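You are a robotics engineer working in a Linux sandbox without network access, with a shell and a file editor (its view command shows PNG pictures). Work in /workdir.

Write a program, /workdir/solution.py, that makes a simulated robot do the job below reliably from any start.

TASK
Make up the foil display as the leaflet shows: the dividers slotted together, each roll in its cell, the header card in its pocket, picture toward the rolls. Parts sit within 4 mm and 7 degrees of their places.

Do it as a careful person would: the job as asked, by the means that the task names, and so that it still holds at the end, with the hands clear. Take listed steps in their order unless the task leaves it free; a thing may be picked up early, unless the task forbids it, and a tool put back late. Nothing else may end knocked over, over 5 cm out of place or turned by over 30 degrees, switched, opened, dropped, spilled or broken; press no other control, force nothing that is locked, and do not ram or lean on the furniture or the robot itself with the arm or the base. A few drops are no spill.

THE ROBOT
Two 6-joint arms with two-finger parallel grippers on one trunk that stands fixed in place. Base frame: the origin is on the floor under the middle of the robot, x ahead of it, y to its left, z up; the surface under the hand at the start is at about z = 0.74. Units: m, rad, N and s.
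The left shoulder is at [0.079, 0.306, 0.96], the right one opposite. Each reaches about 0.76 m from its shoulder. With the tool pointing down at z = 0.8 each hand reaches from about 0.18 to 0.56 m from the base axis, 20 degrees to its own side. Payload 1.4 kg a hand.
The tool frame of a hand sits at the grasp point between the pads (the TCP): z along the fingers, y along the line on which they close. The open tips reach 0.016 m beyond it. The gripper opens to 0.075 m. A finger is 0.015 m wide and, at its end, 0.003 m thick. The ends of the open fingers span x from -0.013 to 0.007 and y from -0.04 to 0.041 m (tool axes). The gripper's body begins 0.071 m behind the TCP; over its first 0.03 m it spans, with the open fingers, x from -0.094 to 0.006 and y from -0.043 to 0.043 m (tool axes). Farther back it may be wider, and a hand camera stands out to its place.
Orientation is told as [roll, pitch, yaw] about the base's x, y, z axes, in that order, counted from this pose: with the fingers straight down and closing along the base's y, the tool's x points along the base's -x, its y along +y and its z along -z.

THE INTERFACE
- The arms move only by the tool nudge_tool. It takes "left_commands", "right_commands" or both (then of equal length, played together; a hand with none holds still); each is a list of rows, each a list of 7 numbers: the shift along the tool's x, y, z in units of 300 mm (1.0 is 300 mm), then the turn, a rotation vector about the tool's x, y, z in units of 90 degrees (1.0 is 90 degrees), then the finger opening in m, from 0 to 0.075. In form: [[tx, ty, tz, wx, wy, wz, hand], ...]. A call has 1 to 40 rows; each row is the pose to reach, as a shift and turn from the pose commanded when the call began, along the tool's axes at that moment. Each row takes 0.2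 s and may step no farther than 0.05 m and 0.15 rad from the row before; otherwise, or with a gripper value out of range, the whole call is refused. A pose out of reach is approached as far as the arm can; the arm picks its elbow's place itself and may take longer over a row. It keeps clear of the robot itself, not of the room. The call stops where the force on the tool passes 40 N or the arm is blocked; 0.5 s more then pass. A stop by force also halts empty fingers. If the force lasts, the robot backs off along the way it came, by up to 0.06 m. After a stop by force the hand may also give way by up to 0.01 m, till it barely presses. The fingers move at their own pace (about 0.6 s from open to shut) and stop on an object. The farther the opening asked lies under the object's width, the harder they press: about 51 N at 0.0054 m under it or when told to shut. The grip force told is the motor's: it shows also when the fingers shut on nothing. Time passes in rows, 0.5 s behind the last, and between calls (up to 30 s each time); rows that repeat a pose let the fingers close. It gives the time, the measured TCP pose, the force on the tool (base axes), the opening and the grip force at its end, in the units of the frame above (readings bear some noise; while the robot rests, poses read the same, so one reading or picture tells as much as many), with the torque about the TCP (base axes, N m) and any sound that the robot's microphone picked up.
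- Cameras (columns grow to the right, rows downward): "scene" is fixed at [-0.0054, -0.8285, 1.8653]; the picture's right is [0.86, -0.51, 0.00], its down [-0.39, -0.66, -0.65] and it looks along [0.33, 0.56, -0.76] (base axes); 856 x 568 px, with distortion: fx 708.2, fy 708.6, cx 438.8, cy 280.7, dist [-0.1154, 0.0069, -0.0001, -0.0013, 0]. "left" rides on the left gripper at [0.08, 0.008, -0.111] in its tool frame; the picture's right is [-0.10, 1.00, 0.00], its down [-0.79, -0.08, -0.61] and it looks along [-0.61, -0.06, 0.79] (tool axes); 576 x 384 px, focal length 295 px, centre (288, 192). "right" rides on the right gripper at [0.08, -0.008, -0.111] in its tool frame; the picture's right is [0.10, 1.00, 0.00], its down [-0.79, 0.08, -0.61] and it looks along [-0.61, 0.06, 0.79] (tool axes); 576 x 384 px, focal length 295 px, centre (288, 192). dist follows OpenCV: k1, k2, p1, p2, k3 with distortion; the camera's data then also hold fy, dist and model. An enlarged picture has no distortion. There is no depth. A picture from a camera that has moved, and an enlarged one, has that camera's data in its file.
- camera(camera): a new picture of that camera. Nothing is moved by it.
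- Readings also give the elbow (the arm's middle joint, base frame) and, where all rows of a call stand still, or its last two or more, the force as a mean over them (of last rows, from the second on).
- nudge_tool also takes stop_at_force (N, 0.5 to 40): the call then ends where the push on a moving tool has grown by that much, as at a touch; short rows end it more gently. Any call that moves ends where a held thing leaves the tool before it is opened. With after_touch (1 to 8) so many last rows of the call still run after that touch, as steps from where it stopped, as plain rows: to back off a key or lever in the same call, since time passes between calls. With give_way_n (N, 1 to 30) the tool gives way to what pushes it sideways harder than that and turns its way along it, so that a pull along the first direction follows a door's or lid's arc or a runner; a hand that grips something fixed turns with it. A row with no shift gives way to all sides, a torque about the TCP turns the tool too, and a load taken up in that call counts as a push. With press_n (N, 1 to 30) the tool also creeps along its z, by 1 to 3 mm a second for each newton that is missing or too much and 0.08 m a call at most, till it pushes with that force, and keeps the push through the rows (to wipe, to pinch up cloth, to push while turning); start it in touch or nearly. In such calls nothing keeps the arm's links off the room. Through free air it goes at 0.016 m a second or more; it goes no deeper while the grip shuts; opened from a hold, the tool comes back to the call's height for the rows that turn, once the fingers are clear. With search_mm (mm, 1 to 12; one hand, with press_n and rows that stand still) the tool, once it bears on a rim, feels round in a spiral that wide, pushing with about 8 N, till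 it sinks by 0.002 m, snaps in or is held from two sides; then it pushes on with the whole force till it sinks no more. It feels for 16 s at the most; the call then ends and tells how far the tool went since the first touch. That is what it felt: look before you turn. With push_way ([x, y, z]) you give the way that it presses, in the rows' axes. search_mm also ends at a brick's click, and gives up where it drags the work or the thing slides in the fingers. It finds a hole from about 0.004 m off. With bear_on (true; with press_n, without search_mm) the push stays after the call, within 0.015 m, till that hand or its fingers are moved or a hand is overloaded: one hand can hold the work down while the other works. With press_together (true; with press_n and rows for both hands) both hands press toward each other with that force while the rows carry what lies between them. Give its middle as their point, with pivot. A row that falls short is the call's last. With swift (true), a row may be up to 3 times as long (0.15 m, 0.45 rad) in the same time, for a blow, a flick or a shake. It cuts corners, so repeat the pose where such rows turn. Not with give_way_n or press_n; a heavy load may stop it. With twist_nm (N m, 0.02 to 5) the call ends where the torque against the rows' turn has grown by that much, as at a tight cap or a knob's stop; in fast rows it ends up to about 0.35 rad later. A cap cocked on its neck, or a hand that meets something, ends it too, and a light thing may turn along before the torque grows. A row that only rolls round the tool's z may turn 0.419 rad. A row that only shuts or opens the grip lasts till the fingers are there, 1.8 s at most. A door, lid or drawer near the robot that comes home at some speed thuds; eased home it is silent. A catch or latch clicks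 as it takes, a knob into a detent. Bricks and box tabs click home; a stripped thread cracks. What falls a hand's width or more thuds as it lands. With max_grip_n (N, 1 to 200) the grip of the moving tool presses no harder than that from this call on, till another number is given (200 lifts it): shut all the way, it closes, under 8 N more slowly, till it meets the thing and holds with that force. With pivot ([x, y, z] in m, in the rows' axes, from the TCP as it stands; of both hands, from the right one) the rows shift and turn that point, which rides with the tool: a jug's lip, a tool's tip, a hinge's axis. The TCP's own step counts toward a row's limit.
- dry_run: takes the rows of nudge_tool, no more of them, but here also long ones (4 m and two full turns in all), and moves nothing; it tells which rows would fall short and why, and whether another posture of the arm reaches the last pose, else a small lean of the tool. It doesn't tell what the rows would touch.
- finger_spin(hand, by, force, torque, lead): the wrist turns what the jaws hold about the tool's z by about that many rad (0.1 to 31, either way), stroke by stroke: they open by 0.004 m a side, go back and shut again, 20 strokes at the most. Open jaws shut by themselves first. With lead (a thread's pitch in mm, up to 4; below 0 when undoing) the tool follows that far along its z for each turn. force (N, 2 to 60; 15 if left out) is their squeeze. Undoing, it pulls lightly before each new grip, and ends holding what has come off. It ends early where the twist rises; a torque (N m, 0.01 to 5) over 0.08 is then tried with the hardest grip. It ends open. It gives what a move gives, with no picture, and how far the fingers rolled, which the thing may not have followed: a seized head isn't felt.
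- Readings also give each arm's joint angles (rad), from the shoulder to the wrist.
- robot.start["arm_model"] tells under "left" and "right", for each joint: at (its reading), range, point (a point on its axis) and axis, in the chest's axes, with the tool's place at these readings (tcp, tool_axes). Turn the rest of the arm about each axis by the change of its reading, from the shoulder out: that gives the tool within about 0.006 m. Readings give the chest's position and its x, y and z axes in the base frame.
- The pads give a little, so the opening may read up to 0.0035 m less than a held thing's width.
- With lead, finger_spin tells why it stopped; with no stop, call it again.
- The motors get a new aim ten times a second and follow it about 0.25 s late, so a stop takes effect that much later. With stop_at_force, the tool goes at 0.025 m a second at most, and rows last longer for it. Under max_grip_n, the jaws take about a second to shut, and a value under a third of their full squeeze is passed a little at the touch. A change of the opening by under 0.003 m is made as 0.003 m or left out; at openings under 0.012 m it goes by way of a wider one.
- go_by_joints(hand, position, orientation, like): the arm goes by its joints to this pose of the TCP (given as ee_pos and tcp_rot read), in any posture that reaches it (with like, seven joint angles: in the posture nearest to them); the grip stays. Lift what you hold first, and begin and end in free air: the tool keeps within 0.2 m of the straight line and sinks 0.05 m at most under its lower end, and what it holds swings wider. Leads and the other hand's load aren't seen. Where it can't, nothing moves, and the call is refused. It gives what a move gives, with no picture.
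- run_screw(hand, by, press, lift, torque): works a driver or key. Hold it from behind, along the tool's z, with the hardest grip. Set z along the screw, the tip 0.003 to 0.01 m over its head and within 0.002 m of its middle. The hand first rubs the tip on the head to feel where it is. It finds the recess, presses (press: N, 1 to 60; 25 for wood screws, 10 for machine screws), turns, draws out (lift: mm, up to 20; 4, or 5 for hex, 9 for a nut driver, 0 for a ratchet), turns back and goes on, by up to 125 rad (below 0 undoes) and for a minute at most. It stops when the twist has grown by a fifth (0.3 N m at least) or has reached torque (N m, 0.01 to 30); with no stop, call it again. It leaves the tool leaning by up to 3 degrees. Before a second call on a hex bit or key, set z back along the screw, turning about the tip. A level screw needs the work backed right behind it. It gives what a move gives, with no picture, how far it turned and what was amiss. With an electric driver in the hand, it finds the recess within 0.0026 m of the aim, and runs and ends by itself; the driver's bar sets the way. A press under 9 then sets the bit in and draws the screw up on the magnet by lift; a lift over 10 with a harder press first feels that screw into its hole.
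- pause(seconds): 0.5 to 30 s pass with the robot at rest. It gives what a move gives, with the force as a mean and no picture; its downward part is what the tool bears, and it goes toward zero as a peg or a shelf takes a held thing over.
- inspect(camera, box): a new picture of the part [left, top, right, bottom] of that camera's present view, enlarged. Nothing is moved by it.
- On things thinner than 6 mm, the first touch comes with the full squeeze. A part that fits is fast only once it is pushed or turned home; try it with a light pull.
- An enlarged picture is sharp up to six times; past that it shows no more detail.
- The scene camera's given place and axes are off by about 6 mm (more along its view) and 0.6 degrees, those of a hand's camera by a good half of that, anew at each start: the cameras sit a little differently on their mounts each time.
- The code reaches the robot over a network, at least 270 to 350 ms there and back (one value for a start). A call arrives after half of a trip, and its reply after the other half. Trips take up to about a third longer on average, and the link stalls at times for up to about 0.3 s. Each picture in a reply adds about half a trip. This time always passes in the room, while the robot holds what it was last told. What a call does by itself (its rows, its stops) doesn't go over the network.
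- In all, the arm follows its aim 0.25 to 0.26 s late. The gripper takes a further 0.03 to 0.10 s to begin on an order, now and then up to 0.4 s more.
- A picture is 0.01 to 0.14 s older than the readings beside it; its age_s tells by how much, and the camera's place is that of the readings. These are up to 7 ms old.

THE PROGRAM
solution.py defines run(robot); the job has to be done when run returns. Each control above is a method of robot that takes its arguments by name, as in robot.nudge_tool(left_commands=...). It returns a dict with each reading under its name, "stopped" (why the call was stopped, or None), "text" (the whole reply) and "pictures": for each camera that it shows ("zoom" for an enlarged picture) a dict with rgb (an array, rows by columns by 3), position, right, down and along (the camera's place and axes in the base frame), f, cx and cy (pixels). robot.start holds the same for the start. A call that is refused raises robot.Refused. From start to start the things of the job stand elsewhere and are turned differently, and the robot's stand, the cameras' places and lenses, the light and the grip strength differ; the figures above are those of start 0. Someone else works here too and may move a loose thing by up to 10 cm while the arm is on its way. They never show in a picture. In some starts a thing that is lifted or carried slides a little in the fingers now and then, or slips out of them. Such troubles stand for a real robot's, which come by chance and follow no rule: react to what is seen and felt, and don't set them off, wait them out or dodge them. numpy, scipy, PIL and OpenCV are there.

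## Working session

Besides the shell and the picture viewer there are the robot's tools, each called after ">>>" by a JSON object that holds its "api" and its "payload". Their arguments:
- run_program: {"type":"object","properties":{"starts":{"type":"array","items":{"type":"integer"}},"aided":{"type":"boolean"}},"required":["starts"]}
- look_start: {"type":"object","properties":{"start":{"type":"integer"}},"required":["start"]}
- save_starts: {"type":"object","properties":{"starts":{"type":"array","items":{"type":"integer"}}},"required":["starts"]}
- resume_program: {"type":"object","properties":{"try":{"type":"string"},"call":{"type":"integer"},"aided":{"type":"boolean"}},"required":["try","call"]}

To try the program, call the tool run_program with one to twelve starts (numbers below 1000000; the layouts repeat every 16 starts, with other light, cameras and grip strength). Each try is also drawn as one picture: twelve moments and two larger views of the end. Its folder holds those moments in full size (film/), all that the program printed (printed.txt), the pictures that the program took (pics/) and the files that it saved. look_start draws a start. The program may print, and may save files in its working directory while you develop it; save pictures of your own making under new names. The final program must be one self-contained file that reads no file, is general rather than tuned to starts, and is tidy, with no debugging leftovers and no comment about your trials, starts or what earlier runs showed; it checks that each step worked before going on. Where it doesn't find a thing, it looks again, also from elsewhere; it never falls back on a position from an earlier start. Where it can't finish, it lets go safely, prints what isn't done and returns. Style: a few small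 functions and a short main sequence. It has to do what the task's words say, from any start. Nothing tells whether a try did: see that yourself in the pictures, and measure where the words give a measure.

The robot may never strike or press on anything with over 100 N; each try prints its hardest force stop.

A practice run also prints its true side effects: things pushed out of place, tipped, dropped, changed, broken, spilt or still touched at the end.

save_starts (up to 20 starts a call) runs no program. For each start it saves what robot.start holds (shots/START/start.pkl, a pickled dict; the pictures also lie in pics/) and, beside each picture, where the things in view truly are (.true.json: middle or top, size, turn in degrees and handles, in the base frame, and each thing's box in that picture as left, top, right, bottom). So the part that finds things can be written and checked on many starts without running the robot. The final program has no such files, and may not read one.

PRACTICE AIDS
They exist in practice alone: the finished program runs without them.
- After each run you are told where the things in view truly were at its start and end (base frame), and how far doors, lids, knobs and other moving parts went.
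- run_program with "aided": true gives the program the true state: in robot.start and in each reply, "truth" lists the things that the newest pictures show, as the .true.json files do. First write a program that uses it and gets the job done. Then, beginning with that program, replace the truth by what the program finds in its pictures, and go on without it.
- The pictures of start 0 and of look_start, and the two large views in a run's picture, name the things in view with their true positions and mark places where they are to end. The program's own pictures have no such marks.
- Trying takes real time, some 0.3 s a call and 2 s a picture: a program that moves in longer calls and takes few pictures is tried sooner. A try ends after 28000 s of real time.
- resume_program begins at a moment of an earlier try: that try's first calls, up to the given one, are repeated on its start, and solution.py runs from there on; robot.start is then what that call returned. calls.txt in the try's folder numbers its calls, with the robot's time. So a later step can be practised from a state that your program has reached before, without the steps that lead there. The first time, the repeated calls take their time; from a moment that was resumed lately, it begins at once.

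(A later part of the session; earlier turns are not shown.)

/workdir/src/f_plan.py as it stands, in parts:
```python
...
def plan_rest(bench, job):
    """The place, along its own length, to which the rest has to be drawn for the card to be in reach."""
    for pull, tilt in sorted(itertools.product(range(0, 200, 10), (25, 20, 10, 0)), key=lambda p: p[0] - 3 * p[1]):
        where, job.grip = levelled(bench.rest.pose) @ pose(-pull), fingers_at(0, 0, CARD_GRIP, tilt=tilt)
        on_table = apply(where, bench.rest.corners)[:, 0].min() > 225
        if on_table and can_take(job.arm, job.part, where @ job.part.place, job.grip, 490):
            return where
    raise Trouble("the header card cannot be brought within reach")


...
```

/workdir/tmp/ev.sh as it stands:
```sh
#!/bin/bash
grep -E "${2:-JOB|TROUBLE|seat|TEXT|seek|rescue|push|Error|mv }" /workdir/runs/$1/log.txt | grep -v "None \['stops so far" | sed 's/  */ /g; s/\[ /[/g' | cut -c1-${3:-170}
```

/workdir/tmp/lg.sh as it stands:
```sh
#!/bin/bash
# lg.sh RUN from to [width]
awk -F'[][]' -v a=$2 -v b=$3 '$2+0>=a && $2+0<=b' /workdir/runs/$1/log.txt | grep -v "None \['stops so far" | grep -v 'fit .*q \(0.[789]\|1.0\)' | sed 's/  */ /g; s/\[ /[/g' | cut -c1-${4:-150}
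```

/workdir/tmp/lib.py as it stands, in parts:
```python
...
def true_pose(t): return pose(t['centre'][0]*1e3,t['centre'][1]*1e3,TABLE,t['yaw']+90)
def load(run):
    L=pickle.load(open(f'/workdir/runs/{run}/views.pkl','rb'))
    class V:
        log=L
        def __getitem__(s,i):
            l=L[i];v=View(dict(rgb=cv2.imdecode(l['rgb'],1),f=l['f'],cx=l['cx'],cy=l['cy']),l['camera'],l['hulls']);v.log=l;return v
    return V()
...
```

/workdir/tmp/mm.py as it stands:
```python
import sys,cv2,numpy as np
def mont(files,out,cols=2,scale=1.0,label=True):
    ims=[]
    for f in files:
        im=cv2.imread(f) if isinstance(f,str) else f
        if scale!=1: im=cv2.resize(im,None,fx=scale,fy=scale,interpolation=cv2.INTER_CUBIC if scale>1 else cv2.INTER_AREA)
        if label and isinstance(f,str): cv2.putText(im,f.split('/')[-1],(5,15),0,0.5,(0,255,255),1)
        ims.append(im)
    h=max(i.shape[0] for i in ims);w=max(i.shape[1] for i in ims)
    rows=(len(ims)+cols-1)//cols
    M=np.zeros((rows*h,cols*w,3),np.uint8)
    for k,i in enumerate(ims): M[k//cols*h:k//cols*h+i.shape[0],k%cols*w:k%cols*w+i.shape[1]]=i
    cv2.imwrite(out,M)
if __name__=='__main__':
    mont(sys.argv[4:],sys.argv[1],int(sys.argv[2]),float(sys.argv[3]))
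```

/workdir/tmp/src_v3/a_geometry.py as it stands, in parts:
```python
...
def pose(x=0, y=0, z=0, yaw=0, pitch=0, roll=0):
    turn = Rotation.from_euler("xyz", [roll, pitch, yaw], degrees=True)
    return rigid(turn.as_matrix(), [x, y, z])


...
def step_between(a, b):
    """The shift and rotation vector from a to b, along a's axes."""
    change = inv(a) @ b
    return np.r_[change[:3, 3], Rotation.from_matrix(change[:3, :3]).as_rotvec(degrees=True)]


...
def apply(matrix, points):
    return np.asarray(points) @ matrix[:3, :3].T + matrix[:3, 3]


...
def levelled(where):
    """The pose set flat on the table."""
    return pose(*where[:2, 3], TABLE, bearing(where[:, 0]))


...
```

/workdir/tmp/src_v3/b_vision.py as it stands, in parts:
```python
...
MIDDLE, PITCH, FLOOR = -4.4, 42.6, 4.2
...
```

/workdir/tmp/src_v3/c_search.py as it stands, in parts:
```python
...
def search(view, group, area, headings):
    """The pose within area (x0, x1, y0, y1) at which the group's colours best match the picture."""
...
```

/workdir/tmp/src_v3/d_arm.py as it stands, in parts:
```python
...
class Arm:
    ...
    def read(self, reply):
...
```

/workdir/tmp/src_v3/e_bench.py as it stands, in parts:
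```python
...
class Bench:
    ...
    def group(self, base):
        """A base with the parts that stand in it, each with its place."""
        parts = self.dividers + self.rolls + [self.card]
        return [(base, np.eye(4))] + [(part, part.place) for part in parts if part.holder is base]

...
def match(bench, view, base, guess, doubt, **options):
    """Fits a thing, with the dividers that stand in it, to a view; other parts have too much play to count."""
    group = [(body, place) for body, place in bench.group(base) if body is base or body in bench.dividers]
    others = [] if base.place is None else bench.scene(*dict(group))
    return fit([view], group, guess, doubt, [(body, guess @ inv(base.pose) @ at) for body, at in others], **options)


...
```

```bash
cd /workdir; for r in 21 25; do echo == $r; tmp/ev.sh 037_start$r "TROUBLE|seek|rescue|TEXT|Error" 200 | head -30; done
```

```text
== 21
[474] TEXT stopped in row 9 (right hand): the held thing left the tool; the commanded pose is now the measured one ['stopped in row 9 (right hand): the held thing left the tool; the commanded pose is 
[474] TROUBLE something slipped from the right hand
[507] seek blue roll [333.8 -6.9 765. ] 0.38 [326.1 4.5 774.7] [-2.1 -4.3 8.8] [('blue foil', array([333., 10., 758.]), -139.0, 90)]
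[527] TROUBLE the blue roll is not to be seen
[529] TEXT None ['right hand out of reach, approached as far as the arm can: row 5 (row 5: joint 4 at its end (1 is at the shoulder); short by 0.009 m and 0.0 rad)']
[560] seek blue roll [325.6 -14.3 765. ] 0.38 [324. 4.2 777.3] [1.7 4.7 -8.6] [('blue foil', array([333., 10., 758.]), -139.0, 90)]
[577] TROUBLE the blue roll is not to be seen
[610] seek blue roll [326.4 -14.6 765. ] 0.37 [324.4 3.4 777.2] [1.9 4.5 -8.7] [('blue foil', array([333., 10., 758.]), -139.0, 90)]
[627] TROUBLE the blue roll is not to be seen
[660] seek blue roll [326.5 -15.2 765. ] 0.38 [324.6 3.4 777.1] [-2. -4.5 8.7] [('blue foil', array([333., 10., 758.]), -139.0, 90)]
[677] TROUBLE the blue roll is not to be seen
[710] seek blue roll [326.3 -12.5 765. ] 0.37 [327.7 0. 775.5] [-3.3 -2.7 9.1] [('blue foil', array([333., 10., 758.]), -139.0, 90)]
[727] TROUBLE the blue roll is not to be seen
[760] seek blue roll [325.5 -14.9 765. ] 0.38 [327.5 -0.6 775.9] [3.3 2.6 -9.1] [('blue foil', array([333., 10., 758.]), -139.0, 90)]
[777] TROUBLE the blue roll is not to be seen
[810] seek blue roll [330.2 -16.3 765. ] 0.40 [324.4 3.9 776.5] [1.9 4.7 -8.7] [('blue foil', array([333., 10., 758.]), -139.0, 90)]
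[827] TROUBLE the blue roll is not to be seen
== 25
[113] TEXT None ['left hand out of reach, approached as far as the arm can: row 2 (row 2: the arm would meet the other arm; short by 0.013 m and 0.0 rad)']
[279] TROUBLE the orange roll is not where it was
[410] TEXT stopped in row 4 (right hand): the held thing left the tool; the commanded pose is now the measured one ['stopped in row 4 (right hand): the held thing left the tool; the commanded pose is 
[410] TROUBLE something slipped from the right hand
[443] seek purple roll [561.3 -82.3 765. ] 0.39 [555.1 -77.4 769.1] [-5.5 -3.1 7.8] [('purple fo', array([561., -77., 758.]), 18.0, 90)]
[460] TROUBLE the purple roll is not to be seen
[465] TEXT None ['left hand out of reach, approached as far as the arm can: row 2 (row 2: joint 4 at its end (1 is at the shoulder); short by 0.005 m and 0.0 rad)']
[493] seek purple roll [546. -80.4 765. ] 0.41 [554.9 -76.9 768.7] [-5.8 -3. 7.6] [('purple fo', array([561., -77., 758.]), 18.0, 90)]
[510] TROUBLE the purple roll is not to be seen
[515] TEXT None ['left hand out of reach, approached as far as the arm can: row 3 (row 3: joint 4 at its end (1 is at the shoulder); short by 0.007 m and 0.0 rad)']
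[543] seek purple roll [547.4 -80.4 765. ] 0.40 [555.6 -77. 767.9] [-5.9 -2.9 7.6] [('purple fo', array([561., -77., 758.]), 18.0, 90)]
[560] TROUBLE the purple roll is not to be seen
[565] TEXT None ['left hand out of reach, approached as far as the arm can: row 3 (row 3: joint 4 at its end (1 is at the shoulder); short by 0.006 m and 0.0 rad)']
[593] seek purple roll [546.2 -75.5 765. ] 0.42 [554.7 -76.5 768.2] [-5.6 -2.8 7.8] [('purple fo', array([561., -77., 758.]), 18.0, 90)]
[610] TROUBLE the purple roll is not to be seen
[615] TEXT None ['left hand out of reach, approached as far as the arm can: row 3 (row 3: joint 4 at its end (1 is at the shoulder); short by 0.006 m and 0.0 rad)']
[643] seek purple roll [548. -79.7 765. ] 0.39 [560.5 -74.8 762.2] [3. 7.2 -6.3] [('purple fo', array([561., -77., 758.]), 18.0, 90)]
[660] TROUBLE the purple roll is not to be seen
[665] TEXT None ['left hand out of reach, approached as far as the arm can: row 3 (row 3: joint 4 at its end (1 is at the shoulder); short by 0.005 m and 0.0 rad)']
[693] seek purple roll [545.6 -76. 765. ] 0.40 [555.7 -77.5 768.3] [-5.8 -2.7 7.7] [('purple fo', array([561., -77., 758.]), 18.0, 90)]
[710] TROUBLE the purple roll is not to be seen
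[715] TEXT None ['left hand out of reach, approached as far as the arm can: row 3 (row 3: joint 4 at its end (1 is at the shoulder); short by 0.005 m and 0.0 rad)']
[743] seek purple roll [544.1 -78.3 765. ] 0.44 [555.1 -76.8 768. ] [-5.7 -2.7 7.8] [('purple fo', array([561., -77., 758.]), 18.0, 90)]
[760] TROUBLE the purple roll is not to be seen
[768] TEXT None ['the left forearm leant on something, up to 4 N']
```

```bash
cd /workdir && for r in 19 23 26 24; do echo == $r; grep -E "lead header|grasped header|STUCK|TROUBLE" runs/037_start$r/log.txt | sed -n '/grasped header/,$p' | sed 's/  */ /g; s/\[ /[/g; s/header card //; s/lead //' | cut -c1-110 | head -34; done
```

```text
== 19
[587] grasped w 2.2 [-2.5 0.1 -2.2 -0. -0.5 -0.1]
[597] 55 [-11.5 -5. -8.4 -0.5 1.5 -0. ] grip [-5.5 -1. -5.1 0.3 0.4 -0. ] F -1.4
[601] 47 [-0.5 0.2 -2.3 -0.2 0.4 0. ] grip [-5.1 -0.9 -5.3 0.2 0.4 -0.1] F -0.7
[605] 30 [2.4 -2. 3.8 -0.1 -0.4 0. ] grip [-5.2 -0.1 -5. 0.3 0.2 -0.1] F -0.2
[609] 30 [0.7 -2.1 -1. -0.4 -0.1 0.2] grip [-5.4 -1. -4.7 0.1 0.3 -0. ] F 0.2
[613] 20 [-2.2 0. -2.5 -0.1 0.8 0.1] grip [-5.4 -0.3 -5.7 0.3 0.5 -0.2] F -0.6
[617] -1 [-0.9 0.8 0.9 0.3 0.1 0.2] grip [-5.4 0.3 -5.3 0.2 0.4 -0.3] F -0.4
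== 23
[553] grasped w 2.2 [-1.1 -0.8 -1.6 -0.2 -0.4 0.2]
[564] 55 [-4.8 -7.7 -4.8 -1.4 1.6 -0.6] grip [-1. -2.7 -1.8 -0. 0.8 -0.7] F -0.4
[568] 47 [-1.6 3.8 2.4 0.6 -0.2 -0.5] grip [1.7 -1.4 3.2 0.1 0.3 -1.1] F -1.7
[572] 47 [-2. 2.7 -1.5 0.5 0.4 0.5] grip [-2. 1. -0.2 0.6 0.9 -0.8] F -0.7
[576] 47 [-2.7 0.2 -0.1 -0.3 0.7 0.4] grip [-2.1 0.4 -0.3 0.4 0.9 -0.8] F 0.3
[580] 47 [-1.7 0.5 -0.1 0.3 0.4 0.4] grip [-2. 0.6 0.2 0.5 0.9 -0.8] F 0.4
[584] 47 [2.2 -0.9 1.7 -0.2 -0.4 0.1] grip [-1.6 -0.1 0.4 0.3 0.8 -0.8] F -1.0
[588] 47 [0.3 -1.7 -2.3 -0.2 -0. 0.1] grip [-2. 0.3 -0.6 0.4 0.9 -0.7] F 0.4
[592] 47 [1.9 0.7 2.1 0.1 -0.4 -0.4] grip [-1.7 0.2 0.5 0.3 0.7 -0.7] F -0.4
[596] 30 [2.2 -2.6 1. -0.1 -0.5 -0.5] grip [-1.8 0.3 0.5 0.3 0.8 -0.9] F -0.1
[600] 20 [-1.7 -1. -0.2 -0.5 0.3 0. ] grip [-1.3 0.4 0.7 0.1 0.6 -1.1] F -1.5
[604] -1 [-1. -0. 2. 0.1 0.2 -0. ] grip [-2.3 1.1 1.2 0.2 0.9 -1.1] F 1.6
== 26
[604] grasped w 2.3 [-0.5 -0.1 -1.4 -0.3 -0.4 0.3]
[614] 55 [-3.6 -1.3 -3.7 0.4 0.8 0. ] grip [0.4 0.9 0.9 0.8 -0.1 -0.2] F -1.4
[618] 47 [-5.5 -1.1 -3.1 -0.4 1.2 -0.1] grip [-2.4 -1.3 -1.1 0.4 0.4 -0.4] F -0.7
[622] 47 [-0.3 0.3 -2.7 0. -0.3 0.2] grip [-2.4 -1. -2.9 0.3 -0. -0.4] F 0.5
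[626] 47 [-1.1 0.1 2.3 0.1 0.4 0.2] grip [-3.2 -0.8 -1.9 0.6 0.5 -0.3] F -0.2
[630] 30 [3.2 -4.7 -0.3 -0.6 -0.5 -0.3] grip [-2.4 -1.1 -2.2 0.3 0.1 -0.4] F -1.0
[630] STUCK [3.2 5. 0.8]
[635] 55 [-6.8 -7.1 -3.9 -1.1 1.9 0.1] grip [-4.3 -5.4 -3.2 -0.1 1. -0.2] F -0.9
[639] 47 [-2.7 8.5 -0.5 1.6 0.1 -0.1] grip [-3.5 -0. -2.5 1.3 0.9 -0.4] F -0.5
[643] 47 [-1.8 3.6 0.9 0.3 0.5 0.1] grip [-3.6 -0.5 -2. 1.1 0.8 -0.4] F 0.9
[647] 47 [0.3 -0.6 -2.8 -0.2 -0.5 -0.2] grip [-2.5 -0.8 -3.3 0.7 0.3 -0.5] F -0.2
[651] 47 [2.8 -1.7 -0.3 -0.4 -0.4 0. ] grip [-3.6 -0.6 -5.3 0.6 0.5 -0.3] F -0.7
[655] 47 [0.9 -3.1 1.4 -0.7 -0.4 0.1] grip [-2.5 -1.9 -3.5 0.2 0.2 -0.4] F -0.2
[659] 47 [0.4 -1. -0.9 -0.5 -0.2 0.2] grip [-1.8 -2.4 -3.4 -0. -0.2 -0.5] F -0.8
[663] 30 [1.3 -4. 4.7 -0.4 -0.3 -0.3] grip [-1.2 -2.8 -2.3 -0.2 -0.2 -0.6] F 0.6
[667] 30 [1.6 -3.8 2.1 -0.5 -0. -0.5] grip [-1.4 -3.2 -2.1 -0.3 -0.2 -0.7] F 0.5
[667] STUCK [1.6 4.3 2.1]
[672] 55 [-7.4 -5.4 -7.2 -0.1 2.1 0.5] grip [-4.2 -2.3 -3.5 0.7 0.8 -0.3] F -0.4
[676] 47 [-3.8 9.3 0.9 1.2 0.9 0.3] grip [-4. -0. -2.4 1.2 1.1 -0.3] F 0.6
[680] 47 [1.4 -0.3 -1.8 -0.4 -0.9 -0.5] grip [-2.5 -1.4 -3.5 0.6 0.2 -0.5] F 0.3
[684] 47 [2.3 -2.9 1.4 -0.8 -0.5 -0.5] grip [-2.4 -1.7 -3.4 0.3 0.2 -0.5] F 0.4
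[688] 47 [-0.4 -1.1 -1.3 -0.2 -0.1 -0. ] grip [-1.7 -1.9 -3.9 0.1 -0.1 -0.5] F 0.5
[692] 30 [3.1 -4. 5.8 -0.5 -0.5 -0.2] grip [-1.8 -2.2 -2.6 -0.1 -0.1 -0.7] F 0.6
[692] STUCK [3.1 4.2 6.4]
[697] 55 [-4.6 -3.6 -0.2 -0.1 1. 0.1] grip [-3.6 -4.3 -2.7 -0.1 0.4 -0.5] F 0.2
[701] 47 [-4.1 3.5 -2.4 0.4 0.7 -0.6] grip [-0.3 -2.9 -1.8 0.4 0.1 -0.8] F 1.6
[705] 47 [-2.5 5.1 -1.9 1.2 0.9 0.3] grip [-3.9 0.2 -2.2 1.4 0.7 -0.4] F -1.1
[709] 47 [3.9 -2.8 -4.5 -0.4 -1. -0.1] grip [-0.5 -1.7 -5.9 0.7 -0.3 -0.7] F -1.4
[713] 47 [0.7 -3.3 0.5 -0.8 -0.4 0.1] grip [-1.9 -1.5 -7.2 0.6 -0.2 -0.5] F 0.1
[717] 47 [1.2 -1.9 -1.2 -0.8 -0.4 0.2] grip [-1.2 -2.7 -7.3 0.3 -0.7 -0.5] F 0.4
[721] 47 [-0.2 -0.1 -1.1 0.2 0.3 0.2] grip [-0.3 -3.6 -7.7 0.3 -0.5 -0.6] F 0.2
[725] 30 [-1.1 -3. 0.8 -0.3 0.5 -0.5] grip [-1.4 -1.9 -6.4 0.3 -0.2 -0.6] F 0.6
[729] 20 [-1. -1. 0.5 -0.2 0.3 -0.3] grip [-1.1 -2.2 -6.5 0.1 -0.2 -0.8] F -0.7
[733] -1 [0.5 -0.7 1.2 -0.2 -0.2 -0.2] grip [-0.7 -2.1 -6. 0.1 -0.3 -0.9] F 0.1
== 24
[547] grasped w 2.2 [0.2 0.5 0.5 0. -0.2 -0.1]
[557] 55 [-7.1 -12.4 -4.9 -1.7 0.9 0. ] grip [-3. -4.8 -1.2 -0.4 0. 0.2] F -1.9
[561] 47 [1.7 2.3 1.7 1. 0.4 -0.4] grip [-1.2 -4.4 1.1 0.3 0.5 -0.5] F 1.2
[565] 47 [-0.6 0.2 -0.2 0.9 0.9 -0.4] grip [-2. -4.7 0.4 0.8 0.8 -0.5] F -0.4
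[569] 30 [1.6 -3.6 2.1 -0.5 -0.5 -0.1] grip [-1.6 -4.3 1.1 0.9 0.8 -0.9] F 0.0
[573] 20 [-0.4 -2.9 0.4 -0.4 0.6 -2.3] grip [-0.5 -3.6 2.8 1.1 0.9 -3.2] F -0.8
[573] STUCK [0.5 5.4 1.1]
[578] 55 [-5.4 -12.6 -7.4 -2.1 0.4 2.3] grip [-2.4 -9.2 1. 0.2 0.5 -0.8] F -1.2
[582] 47 [0.1 -1.1 -0.4 -0.3 0.2 -0.7] grip [-2.1 -8.7 -0.2 0.6 0.8 -2.6] F -0.4
[586] 47 [1.1 -0.3 1.2 0. -0. -0.6] grip [-1.1 -8.7 1.5 0.6 0.7 -2.7] F 0.9
[590] 47 [1.4 1.1 -0.6 0.6 -0.1 -0.6] grip [-0.4 -7. 0.9 1. 0.7 -2.8] F -0.8
[594] 47 [-0.3 2.5 -0.2 0.3 0.3 1.8] grip [-1.5 -5.6 0.7 1. 0.8 -0.9] F -0.1
[598] 47 [-3.4 0.2 -0.4 -0.2 0.7 1.3] grip [-2.3 -5.5 0.8 1. 0.9 -0.6] F 1.0
[602] 47 [-0.3 -0.4 0.2 -0.2 0. 0.1] grip [-2.3 -6. 1. 0.8 0.9 -0.6] F -0.4
[606] 30 [0.8 0.1 11.5 0.1 -1.2 -0.1] grip [-3.9 -3. 2.9 1.2 0.8 -0.6] F 7.0
[606] STUCK [0.8 0.3 12.8]
[611] 55 [-6.4 -8.7 -7.8 -1.1 0.7 0.6] grip [-9.3 -11. -4.6 0.2 1.2 0.2] F 1.1
[615] 47 [0.5 -4.9 -1.1 -1. 0.3 -2. ] grip [-3. -10.7 -0.2 0.5 0.6 -2.4] F 0.1
[619] 47 [2.4 0.7 1.8 0.3 -0.1 -0.8] grip [-2.2 -9.3 0.7 0.8 0.7 -2.6] F 0.2
[623] 47 [0.5 -0.4 -0.4 0. 0.2 -0.3] grip [-2.5 -8.4 0.4 0.9 0.7 -2.6] F 0.4
[627] 30 [2.4 -3. 12.1 -0.8 -1.4 -0.1] grip [-2.7 -8.5 3.2 0.3 0.1 -3. ] F 7.7
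[627] STUCK [2.4 3.1 13.5]
[632] 55 [-4.2 -4.1 -3.2 -0.3 0.4 2.9] grip [-5.4 -12.5 0.2 0.1 0. -0.2] F 0.3
[636] 47 [-5.4 -3.2 -4.8 -0.8 1.5 -1. ] grip [-3. -11. 1.1 0.5 0.3 -2.2] F -0.4
[640] 47 [0.6 2.2 0. 0.8 0.2 -1. ] grip [-2.8 -9. 0.6 0.9 0.5 -2.3] F 0.1
[644] 47 [2.2 -0.4 1.1 0. -0.2 -0.3] grip [-2.9 -9.8 0.4 0.7 0.4 -2.4] F -0.2
[648] 47 [1.2 -0.1 -1.4 -0. -0.3 -0.1] grip [-2.6 -8.6 0.6 0.9 0.3 -2.4] F -0.2
[652] 30 [5.2 4.5 9.2 1.1 -1. 0. ] grip [-2.4 -8.3 2. 1.2 0.4 -2.5] F 4.5
[652] STUCK [5.2 4.5 10.3]
[653] TROUBLE the does not go in
[668] 55 [-4. -2.1 -11.2 -0. 1. 2.3] grip [-6.3 -6.2 -5.5 1.4 0.6 0.9] F 0.0
[672] 47 [2.4 -5.5 -0.3 -2.2 -0.3 -0. ] grip [-2.2 -9.4 -4. 0.1 0.4 0. ] F 1.4
[676] 47 [5.2 -2. 1.9 -0.2 -0.5 -2. ] grip [-0.4 -8.8 -3.3 0.4 0.5 -2. ] F -0.9
[680] 47 [2.6 0.7 0.6 0.6 -0.1 -1.6] grip [0.7 -7.8 -2.6 0.5 0.4 -2.3] F 0.3
```

```bash
cd /workdir && cat tmp/z.py tmp/lib.py tmp/r5.py; tmp/lg.sh 037_start24 548 610 140 | head -5; awk -F'[][]' '$2+0>=548 && $2+0<=610' runs/037_start24/log.txt | grep fit | sed 's/  */ /g; s/\[ /[/g' | cut -c1-110 | head -50
```

```text
# z.py RUN cols size view[:fit] ... : crops round the fitted body, with (o) or without overlay
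from lib import *
V=load(sys.argv[1]);ims=[];S=int(sys.argv[3])
for a in sys.argv[4:]:
    raw=a.endswith('r');i,k=(a.rstrip('r').split(':')+['-1'])[:2]
    vs,g,guess,doubt,o,w,q=fitargs(V,int(i),int(k))
    for v in vs:
        px=v.pixels(apply(inv(v.camera)@w@g[0][1],g[0][0].corners));c=px.mean(0);h=max(np.ptp(px,axis=0).max()*.62,40);s=S/2/h
        im=draw(v,g,w,o,s) if not raw else cv2.resize(np.uint8(255*(v.rgb[:,:,::-1]/255)**.8),None,fx=s,fy=s,interpolation=cv2.INTER_CUBIC)
        im=cv2.getRectSubPix(im,(S,S),tuple(map(float,c*s)));cv2.putText(im,'%s %.2f'%(a,q),(4,16),0,.55,(0,255,255),1);ims.append(im)
mont(ims,'a.png',int(sys.argv[2]))
import sys,glob,pickle,time
sys.path[:0]=['/workdir/tmp']
for f in sorted(glob.glob('/workdir/src/[a-y]_*.py')): exec(compile(open(f).read(),f,'exec'))
from mm import mont
np.set_printoptions(precision=2,suppress=True,linewidth=170)
def draw(view,group,where,others=(),scale=1.5,im=None):
    if im is None:
        im=cv2.resize(np.uint8(255*(view.rgb[:,:,::-1]/255*(.6+.4*view.free[...,None]))**.8),None,fx=scale,fy=scale,interpolation=cv2.INTER_CUBIC)
    P,uv,n,dc,sure=visible_edges(view,group,where,list(others))
    if len(P):
        off,ok=match_edges(view,uv,n,dc,3)
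        for p,o,k,u in zip(uv,off,ok,sure):
            cv2.circle(im,tuple(np.int32(((p+.5)*scale-.5)*16)),16,(0,255,0) if k and abs(o)<1.2 else (255,0,255) if u else (255,150,0),-1,cv2.LINE_AA,4)
    return im
def true_pose(t): return pose(t['centre'][0]*1e3,t['centre'][1]*1e3,TABLE,t['yaw']+90)
def load(run):
    L=pickle.load(open(f'/workdir/runs/{run}/views.pkl','rb'))
    class V:
        log=L
        def __getitem__(s,i):
            l=L[i];v=View(dict(rgb=cv2.imdecode(l['rgb'],1),f=l['f'],cx=l['cx'],cy=l['cy']),l['camera'],l['hulls']);v.log=l;return v
    return V()
BODY={b.name:b for b in [make_box(),make_rest(),make_card()]+[make_divider(f'divider {i+1}',i<2) for i in range(4)]+[make_roll(c) for c in COLOURS]}
def fitargs(V,i,k=-1):
    f=V.log[i]['fits'][k];vs=[]
    for j,c in f['views']:
        v=V[j];v.camera=c;vs.append(v)
    return vs,[(BODY[n],p) for n,p in f['group']],f['guess'],f['doubt'],[(BODY[n],p) for n,p in f['others']],f['where'],f['q']
def show(V,i,k=-1,scale=1.3):
    vs,g,guess,doubt,o,w,q=fitargs(V,i,k);ims=[]
    for v in vs:
        im=draw(v,g,w,o,scale);cv2.putText(im,'%d %s %.2f'%(i,g[0][0].name,q),(4,16),0,.55,(0,255,255),1);ims.append(im)
    return ims
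from lib import *
import re
for run in sys.argv[1:]:
    V=load(run);L=open(f'/workdir/runs/{run}/log.txt').read().split('\n');E=[];rows=[]
    for n,l in enumerate(L):
        m=re.match(r'\[(\d+)\] lead (\w+) roll (\d+) \[([^\]]*)\].*F (.*)',l)
        if not m: continue
        ids=eval(re.search(r'\[\d+, \d+\]',L[n-1]).group());T={}
        for i in ids: T.update({t['name']:t for t in V.log[i]['truth']})
        k=COLOURS.index(m[2]);b=true_pose(T['display box'])@pose(MIDDLE + PITCH * (1 - k // 3), PITCH * (1 - k % 3), FLOOR, yaw=45)
        t=apply(inv(b),np.array(T[m[2]+' foil roll']['centre'])*1e3)-[0,0,32+int(m[3])];e=np.array(m[4].split(),float)
        est=e[:3]+apply(from_step(np.r_[0,0,0,e[3:]]),[0,0,32])-[0,0,32]
        rows.append((m[1],m[2],int(m[3]),e,t,est))
        if m[3]=='43': E.append(est-t)
    print(run,'est-true at 43',np.mean(E,0),np.std(E,0),len(E))
    for a,b in zip(rows,rows[1:]):
        if a[2]==43 and b[2]==30: print('  ',a[0],a[1][:4].ljust(4),'est',a[3][:3],'tilt',a[3][3:5],'true',a[4].round(1),'-> %s'%('ok   ' if b[3][2]<3.5 else 'STUCK'),b[3][:3])
[557] lead header card 55 [-7.1 -12.4 -4.9 -1.7 0.9 0. ] grip [-3. -4.8 -1.2 -0.4 0. 0.2] F -1.9
[561] lead header card 47 [1.7 2.3 1.7 1. 0.4 -0.4] grip [-1.2 -4.4 1.1 0.3 0.5 -0.5] F 1.2
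[565] lead header card 47 [-0.6 0.2 -0.2 0.9 0.9 -0.4] grip [-2. -4.7 0.4 0.8 0.8 -0.5] F -0.4
[569] fit box [239] q 0.69 moved [0.1 0.8 0.9 0.1 -0.1 0.1] 1.7s
[569] lead header card 30 [1.6 -3.6 2.1 -0.5 -0.5 -0.1] grip [-1.6 -4.3 1.1 0.9 0.8 -0.9] F 0.0
[555] fit box [232] q 0.74 moved [0.9 -1.7 0.3 -0. -0. -0.2] 1.7s
[557] fit box [233] q 0.77 moved [-2.7 0.2 -0.4 0.3 0.2 0.4] 0.2s
[557] fit header card [232, 233] q 0.95 moved [3.2 -4. -0.2 0.3 0. -0.4] 0.1s
[559] fit box [234] q 0.81 moved [-0.5 -0.4 0.3 0.2 0.3 0.2] 0.2s
[561] fit box [235] q 0.75 moved [0.7 -0.2 0.8 -0. -0.4 -0. ] 0.2s
[561] fit header card [234, 235] q 0.96 moved [-3.6 -1.1 -1. -0.3 0.4 1. ] 0.1s
[563] fit box [236] q 0.73 moved [-0.3 -0.3 -0.1 -0.1 -0.1 0. ] 1.5s
[565] fit box [237] q 0.78 moved [-0.1 0.6 0.6 0.2 0. 0.1] 0.2s
[565] fit header card [236, 237] q 0.95 moved [0.4 -1.2 0.6 -0.4 0.3 0.2] 0.1s
[567] fit box [238] q 0.81 moved [-0.4 -0.3 -0.3 -0.1 0.1 0.1] 0.2s
[569] fit box [239] q 0.69 moved [0.1 0.8 0.9 0.1 -0.1 0.1] 1.7s
[569] fit header card [238, 239] q 0.97 moved [-0.7 0.1 -0.4 0. 0. 0.4] 0.1s
[571] fit box [240] q 0.74 moved [-0.1 -0.3 -0.3 0. -0. 0.1] 1.5s
[573] fit box [241] q 0.79 moved [2.6 -0.1 0.5 0. -0.1 -0.1] 0.2s
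[573] fit header card [240, 241] q 0.82 moved [-2.2 0.6 -1. 0.8 0.2 2.1] 0.1s
[576] fit box [242] q 0.76 moved [-0.2 -0.2 -0.3 -0. -0.1 -0.1] 0.2s
[578] fit box [243] q 0.71 moved [0.6 0.5 0.3 0. -0.2 0.1] 1.5s
[578] fit header card [242, 243] q 0.91 moved [3.5 -4.2 0.5 -0.3 -0.4 -2.5] 0.1s
[580] fit box [244] q 0.73 moved [-0.3 -0.5 -0.7 -0. 0.2 -0. ] 1.5s
[582] fit box [245] q 0.82 moved [-2.3 0.7 -0.1 -0. 0. 0.4] 0.2s
[582] fit header card [244, 245] q 0.85 moved [-0.5 -0.1 1.4 0.5 0.3 1.8] 0.1s
[584] fit box [246] q 0.79 moved [-0. -0.2 -0.1 -0.1 -0. -0.1] 0.2s
[586] fit box [247] q 0.74 moved [0.1 -0.3 0.5 -0. -0.1 -0.1] 1.5s
[586] fit header card [246, 247] q 0.87 moved [-1.4 0. -1.1 0. -0.1 0. ] 0.1s
[588] fit box [248] q 0.73 moved [-0.3 -0.4 -0.4 -0. -0. 0. ] 1.6s
[590] fit box [249] q 0.78 moved [0.7 -0.1 0.9 0.1 0.1 -0. ] 0.2s
[590] fit header card [248, 249] q 0.81 moved [-0.4 0.9 0.8 -0.3 0. 0.3] 0.1s
[592] fit box [250] q 0.79 moved [-0.4 -0.1 -0.5 0.1 0. -0. ] 0.2s
[594] fit box [251] q 0.71 moved [0.5 0.4 0.9 -0. -0. -0. ] 1.5s
[594] fit header card [250, 251] q 0.92 moved [1. 0.9 -0.4 -0.9 0.1 -1.7] 0.1s
[596] fit box [252] q 0.74 moved [-0.2 -0.2 -0.6 0.1 0.1 0.1] 1.5s
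[598] fit box [253] q 0.80 moved [0.5 0.1 0.4 -0. -0.1 -0. ] 0.2s
[598] fit header card [252, 253] q 0.90 moved [0.7 0.2 -0.4 -0.1 0. -0.3] 0.1s
[600] fit box [254] q 0.78 moved [-0.1 -0.2 -0.3 0. 0.1 -0. ] 0.2s
[602] fit box [255] q 0.70 moved [0.2 0.6 0.4 0. -0.1 -0. ] 1.5s
[602] fit header card [254, 255] q 0.94 moved [-0.1 -0.1 -0.2 0.2 -0. -0. ] 0.1s
[604] fit box [256] q 0.72 moved [0.4 0.1 -0.1 0.1 -0.1 -0. ] 1.3s
[606] fit box [257] q 0.80 moved [0.8 -0.9 0.3 0.1 -0. -0.2] 0.2s
[606] fit header card [256, 257] q 0.94 moved [0.8 2.2 -2.5 -0.4 -0.1 0.1] 0.1s
[609] fit box [258] q 0.77 moved [0.1 0.1 -0.4 -0.1 -0. -0. ] 0.6s
```

```bash
cd /workdir/tmp && python3 z.py 037_start24 4 420 238 240 246 254 && cat > r6.py <<'E'
# card est vs truth
from lib import *
import re
for run in sys.argv[1:]:
    V=load(run);L=open(f'/workdir/runs/{run}/log.txt').read().split('\n');k=0
    for n,l in enumerate(L):
        m=re.match(r'\[(\d+)\] lead header card (-?\d+) ',l)
        if not m: continue
        ids=eval(re.search(r'\[\d+, \d+\]',L[n-1]).group());T={}
        for i in ids: T.update({t['name']:t for t in V.log[i]['truth']})
        f=V.log[ids[0]]['fits'][-1];box=[p for nm,p in f['others'] if nm=='box'][0]
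        est=inv(box@pose(64.8,0,FLOOR,yaw=-90))@f['where']@f['group'][0][1]
        c=T['header card'];t=apply(inv(true_pose(T['display box'])@pose(64.8,0,FLOOR,yaw=-90)),np.array(c['centre'])*1e3)
        e=apply(est,[0,0,75])
        print(m[1],m[2],ids[0],'q %.2f'%f['q'],'true',t.round(1),'yaw',c['yaw']-T['display box']['yaw'],'tilt',c['tilt'],'| est-true',(e-t).round(1),'est rot',step_between(np.eye(4),est)[3:].round(1),'boxtilt',T['display box']['tilt'])
        k+=1
        if k>28: break
E
python3 r6.py 037_start24
```

```text
557 55 232 q 0.95 true [ -4.8  -0.6 126.8] yaw 0.0 tilt 4 | est-true [-0.3  0.5 -1.7] est rot [-1.7  4.4  0.1] boxtilt 0
561 47 234 q 0.96 true [  2.3   1.2 122.8] yaw 0.0 tilt 3 | est-true [ 1.2 -2.1  0.3] est rot [ 1.   3.9 -0.4] boxtilt 0
565 47 236 q 0.95 true [ -0.7   0.3 120.8] yaw 0.0 tilt 4 | est-true [ 2.5 -3.2  0.5] est rot [ 0.8  4.4 -0.4] boxtilt 0
569 30 238 q 0.97 true [  0.3   2.2 106.8] yaw 1.0 tilt 3 | est-true [ 1.9 -2.6 -0.1] est rot [-0.5  3.  -0.1] boxtilt 0
573 20 240 q 0.82 true [ 0.3  2.2 93.8] yaw 1.0 tilt 2 | est-true [ 2.4 -4.   1.7] est rot [-0.5  1.6 -2.3] boxtilt 0
578 55 242 q 0.91 true [ -6.6   3.5 121.8] yaw 4.0 tilt 4 | est-true [ 2.4 -3.3  0.7] est rot [-2.   3.9  2.4] boxtilt 0
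582 47 244 q 0.85 true [ -0.7   2.3 120.8] yaw 2.0 tilt 3 | est-true [ 2.2 -5.   0.4] est rot [-0.3  3.7 -0.7] boxtilt 0
586 47 246 q 0.87 true [  0.4   3.2 121.8] yaw 2.0 tilt 3 | est-true [ 2.  -5.7  0.8] est rot [-0.1  3.5 -0.8] boxtilt 0
590 47 248 q 0.81 true [  0.4   3.2 120.8] yaw 2.0 tilt 3 | est-true [ 2.3 -5.1  0.4] est rot [ 0.6  3.4 -0.8] boxtilt 0
594 47 250 q 0.92 true [ -0.6   4.3 120.8] yaw 3.0 tilt 3 | est-true [ 2.3 -4.   0.5] est rot [0.5 3.8 1.6] boxtilt 0
598 47 252 q 0.90 true [ -3.7   1.4 120.8] yaw 2.0 tilt 4 | est-true [ 2.4 -2.9  0.5] est rot [-0.1  4.2  1.3] boxtilt 0
602 47 254 q 0.94 true [ -1.7   1.3 120.8] yaw 1.0 tilt 3 | est-true [ 2.6 -3.4  1.1] est rot [-0.2  3.5  0.1] boxtilt 0
606 30 256 q 0.94 true [  0.4   4.2 115.8] yaw 1.0 tilt 2 | est-true [ 0.7 -1.7  0.3] est rot [ 0.1  2.3 -0.1] boxtilt 0
611 55 258 q 0.88 true [ -5.7   1.4 121.8] yaw 1.0 tilt 5 | est-true [1.  1.3 0.3] est rot [-1.   4.2  0.7] boxtilt 0
615 47 260 q 0.86 true [  1.2  -0.8 119.8] yaw 1.0 tilt 4 | est-true [ 0.7 -4.8  0.6] est rot [-1.1  3.8 -2. ] boxtilt 0
619 47 262 q 0.80 true [  1.4   3.2 122.8] yaw 2.0 tilt 3 | est-true [ 2.2 -5.   0.5] est rot [ 0.3  3.4 -0.8] boxtilt 0
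623 47 264 q 0.80 true [  0.3   2.2 120.8] yaw 3.0 tilt 3 | est-true [ 1.6 -4.7  0.4] est rot [ 0.   3.7 -0.3] boxtilt 0
627 30 266 q 0.85 true [  0.5   6.2 115.8] yaw 3.0 tilt 3 | est-true [ 2.1 -5.7  0.8] est rot [-0.8  2.1 -0.1] boxtilt 0
632 55 268 q 0.90 true [ -4.4   9.4 125.8] yaw 4.0 tilt 4 | est-true [ 1.8 -3.1  0.8] est rot [-0.2  3.9  2.9] boxtilt 0
636 47 270 q 0.81 true [ -4.7   0.4 115.8] yaw 2.0 tilt 5 | est-true [ 2.3 -4.6  1.2] est rot [-0.8  5.  -1. ] boxtilt 0
640 47 272 q 0.83 true [  0.4   4.2 120.8] yaw 2.0 tilt 3 | est-true [ 1.7 -5.2  0.8] est rot [ 0.8  3.7 -1. ] boxtilt 0
644 47 274 q 0.83 true [  0.4   3.2 122.8] yaw 3.0 tilt 3 | est-true [ 2.8 -5.6 -0.2] est rot [ 0.   3.3 -0.3] boxtilt 0
648 47 276 q 0.84 true [ -0.6   3.3 119.8] yaw 3.0 tilt 3 | est-true [ 2.6 -5.3  0.4] est rot [-0.   3.2 -0.1] boxtilt 0
652 30 278 q 0.82 true [  3.7  11.1 112.8] yaw 3.0 tilt 2 | est-true [ 2.  -5.6  0.7] est rot [ 1.1  2.5 -0. ] boxtilt 0
668 55 281 q 0.89 true [  0.5   7.2 121.8] yaw 2.0 tilt 3 | est-true [-2.7  0.7 -3.2] est rot [0.  4.5 2.3] boxtilt 0
672 47 283 q 0.98 true [  1.2  -2.8 120.8] yaw 1.0 tilt 4 | est-true [ 1.9 -1.8  0.3] est rot [-2.2  3.2  0. ] boxtilt 0
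676 47 285 q 0.86 true [  4.3   0.1 123.8] yaw 0.0 tilt 3 | est-true [ 1.6 -3.8 -0.5] est rot [-0.3  3.  -2. ] boxtilt 0
680 47 287 q 0.82 true [  1.3   2.2 121.8] yaw 1.0 tilt 3 | est-true [ 2.4 -4.2  0.3] est rot [ 0.5  3.4 -1.6] boxtilt 0
684 47 289 q 0.84 true [ -1.7   2.3 120.8] yaw 3.0 tilt 3 | est-true [ 2.5 -4.3  0.6] est rot [-0.   3.7 -0.2] boxtilt 0
```

View /workdir/tmp/a.png

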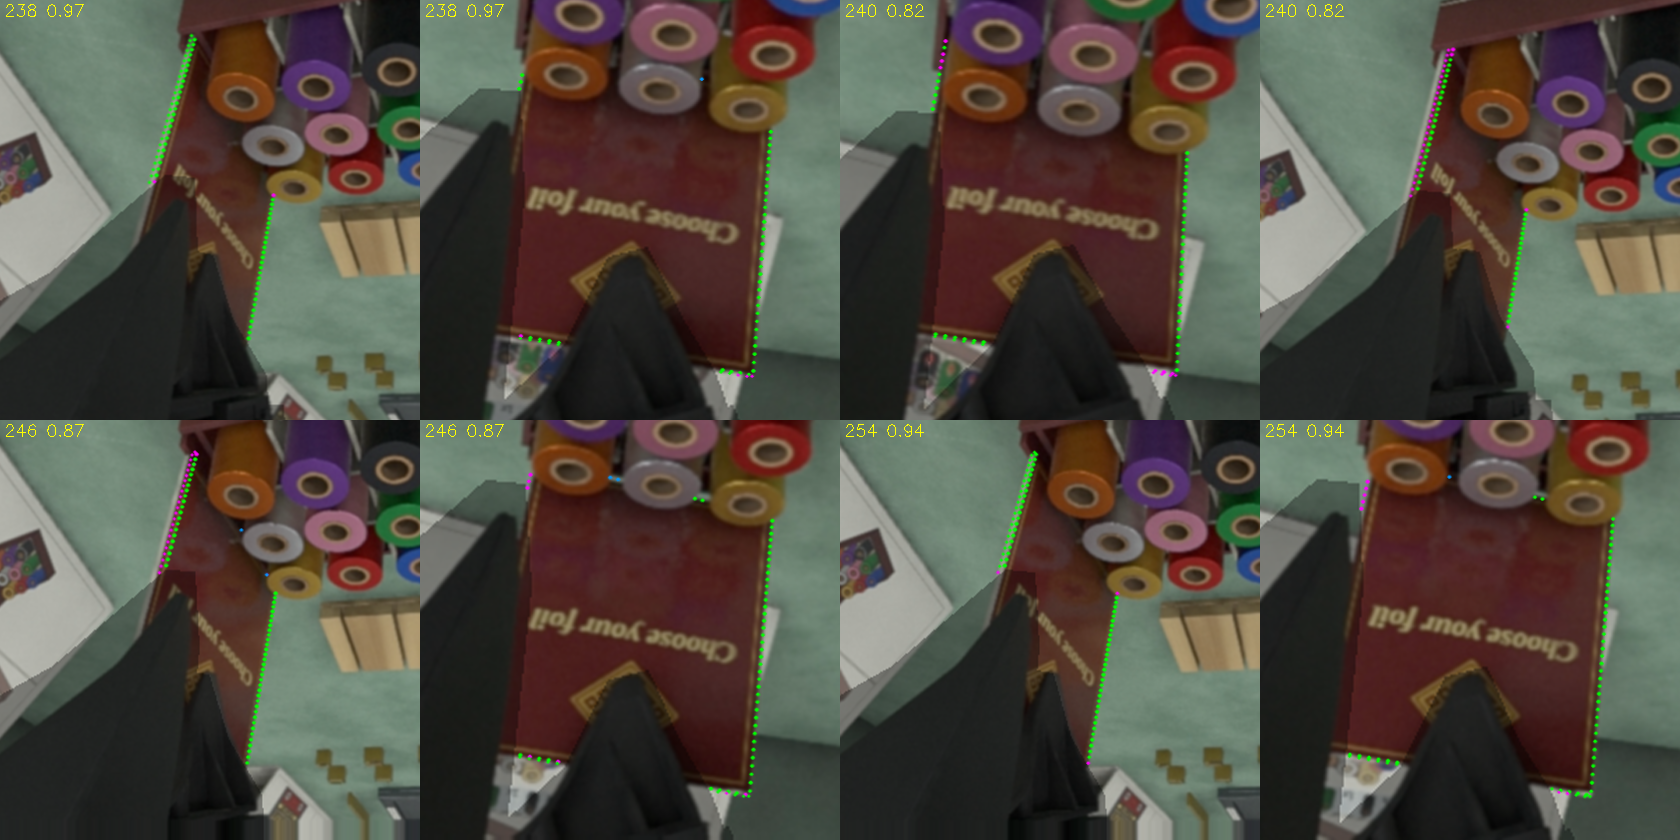

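```bash
cd /workdir/tmp && cat sh.py && python3 sh.py 037_start24 2 1.4 238:0 239:0 254:0 255:0
```

```text
from lib import *
V=load(sys.argv[1]);ims=[]
for a in sys.argv[4:]:
    i,k=(a.split(':')+['-1'])[:2]
    if k=='r': ims.append(cv2.resize(cv2.imdecode(V.log[int(i)]['rgb'],1)[:,:,::-1],None,fx=float(sys.argv[3]),fy=float(sys.argv[3]),interpolation=cv2.INTER_AREA))
    else: ims+=show(V,int(i),int(k),float(sys.argv[3]))
print([im.shape[:2] for im in ims])
mont(ims,'a.png',int(sys.argv[2]))
[(538, 806), (538, 806), (538, 806), (538, 806)]
```

View /workdir/tmp/a.png

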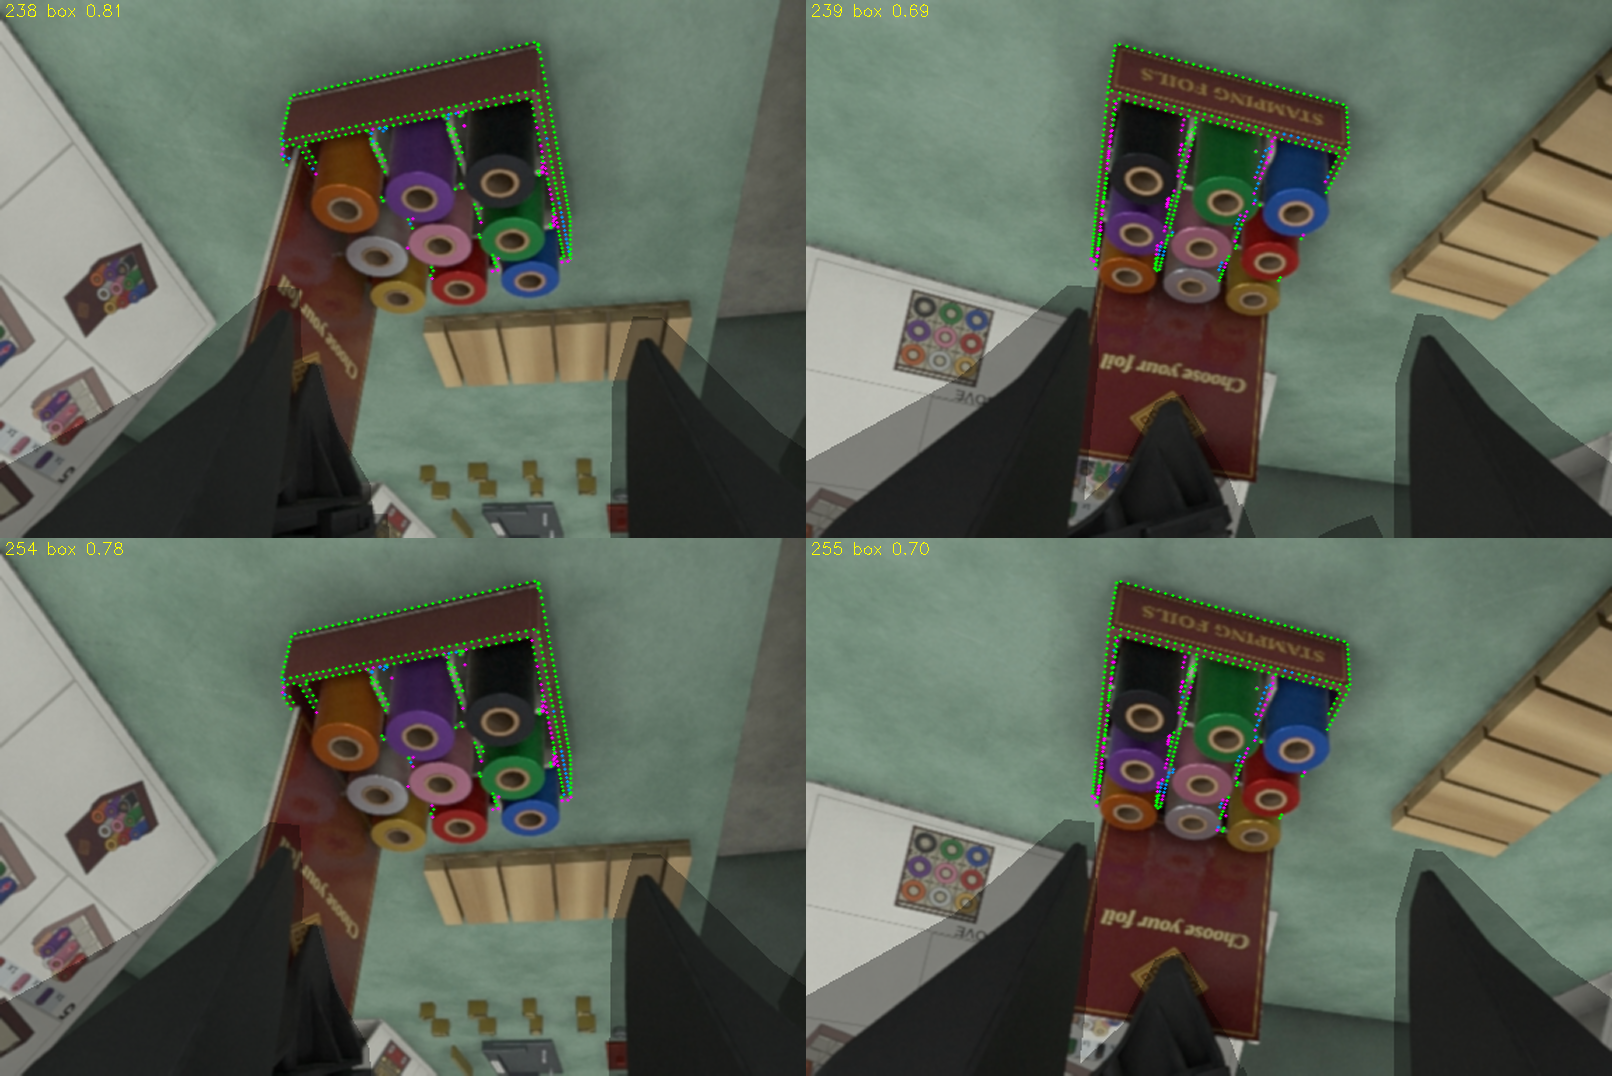

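```bash
cd /workdir/tmp && cat > r7.py <<'E'
# refit card views with variants
from lib import *
import re
def data(run,maxn=12):
    V=load(run);L=open(f'/workdir/runs/{run}/log.txt').read().split('\n');k=0
    for n,l in enumerate(L):
        m=re.match(r'\[(\d+)\] lead header card (-?\d+) ',l)
        if not m: continue
        ids=eval(re.search(r'\[\d+, \d+\]',L[n-1]).group());T={}
        for i in ids: T.update({t['name']:t for t in V.log[i]['truth']})
        c=T['header card'];t=apply(inv(true_pose(T['display box'])@pose(64.8,0,FLOOR,yaw=-90)),np.array(c['centre'])*1e3)
        yield V,ids,t,c['yaw']-T['display box']['yaw'],m[2]
        k+=1
        if k>=maxn: break
if __name__=='__main__':
  for run in sys.argv[1:]:
    E=[];tl=[]
    for V,ids,t,yaw,z in data(run):
        f=V.log[ids[0]]['fits'][-1];box=[p for nm,p in f['others'] if nm=='box'][0]
        est=inv(box@pose(64.8,0,FLOOR,yaw=-90))@f['where']@f['group'][0][1]
        E.append(np.r_[apply(est,[0,0,75])-t,step_between(np.eye(4),est)[5]-yaw])
        o=sorted(ids,key=lambda i:V.log[i]['camera'][1,3])
        tl.append(np.concatenate([step_between(levelled(w),w)[2:5] for w in [V.log[i]['fits'][0]['where'] for i in o]]))
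    print(run,len(E),'err',np.mean(E,0),np.std(E,0),'box z,roll,pitch side/front',np.mean(tl,0),np.std(tl,0))
E
python3 r7.py 037_start19 037_start23 037_start24 037_start26 036_start16 036_start17 036_start19 036_start20
```

```text
037_start19 6 err [-1.15 -0.06 -0.06  0.08] [0.18 0.28 0.31 0.07] box z,roll,pitch side/front [-3.69  0.05 -0.02 -0.24  0.05  0.08] [0.21 0.03 0.03 0.34 0.05 0.06]
037_start23 11 err [ 0.92 -1.73  0.69 -0.76] [0.45 1.16 0.41 0.31] box z,roll,pitch side/front [-0.94  0.39  0.14  1.21  0.59  0.22] [0.32 0.06 0.07 0.43 0.1  0.07]
037_start24 12 err [ 1.99 -3.42  0.41 -1.51] [0.77 1.54 0.77 1.09] box z,roll,pitch side/front [ 0.32  0.71  0.53  1.49  0.   -0.67] [0.37 0.13 0.1  0.52 0.04 0.23]
037_start26 12 err [ 0.79 -1.45 -0.28  0.02] [0.53 0.7  0.81 0.16] box z,roll,pitch side/front [-1.75  0.06  0.22  1.75  0.85 -0.87] [0.11 0.04 0.02 0.36 0.2  0.26]
036_start16 12 err [ 1.36 -1.6   0.05 -0.66] [1.37 0.57 0.91 0.56] box z,roll,pitch side/front [-2.19 -0.02  0.3   2.1  -0.1  -0.75] [0.22 0.1  0.06 0.36 0.1  0.2 ]
036_start17 12 err [ 0.56 -2.02  0.71 -1.39] [0.47 1.3  1.29 0.77] box z,roll,pitch side/front [-0.81 -0.01  0.11  1.51  0.5  -0.67] [0.27 0.09 0.05 0.49 0.07 0.16]
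036_start19 12 err [-0.37 -0.38  0.07 -0.04] [0.62 0.77 0.74 0.26] box z,roll,pitch side/front [-3.45  0.07  0.03 -0.33 -0.01 -0.01] [0.25 0.09 0.04 0.48 0.06 0.13]
036_start20 4 err [ 1.   -1.04 -0.03 -0.78] [0.14 0.32 0.51 0.18] box z,roll,pitch side/front [-0.75  0.25  0.19  2.67  0.2  -0.41] [0.49 0.02 0.05 0.48 0.05 0.18]
```

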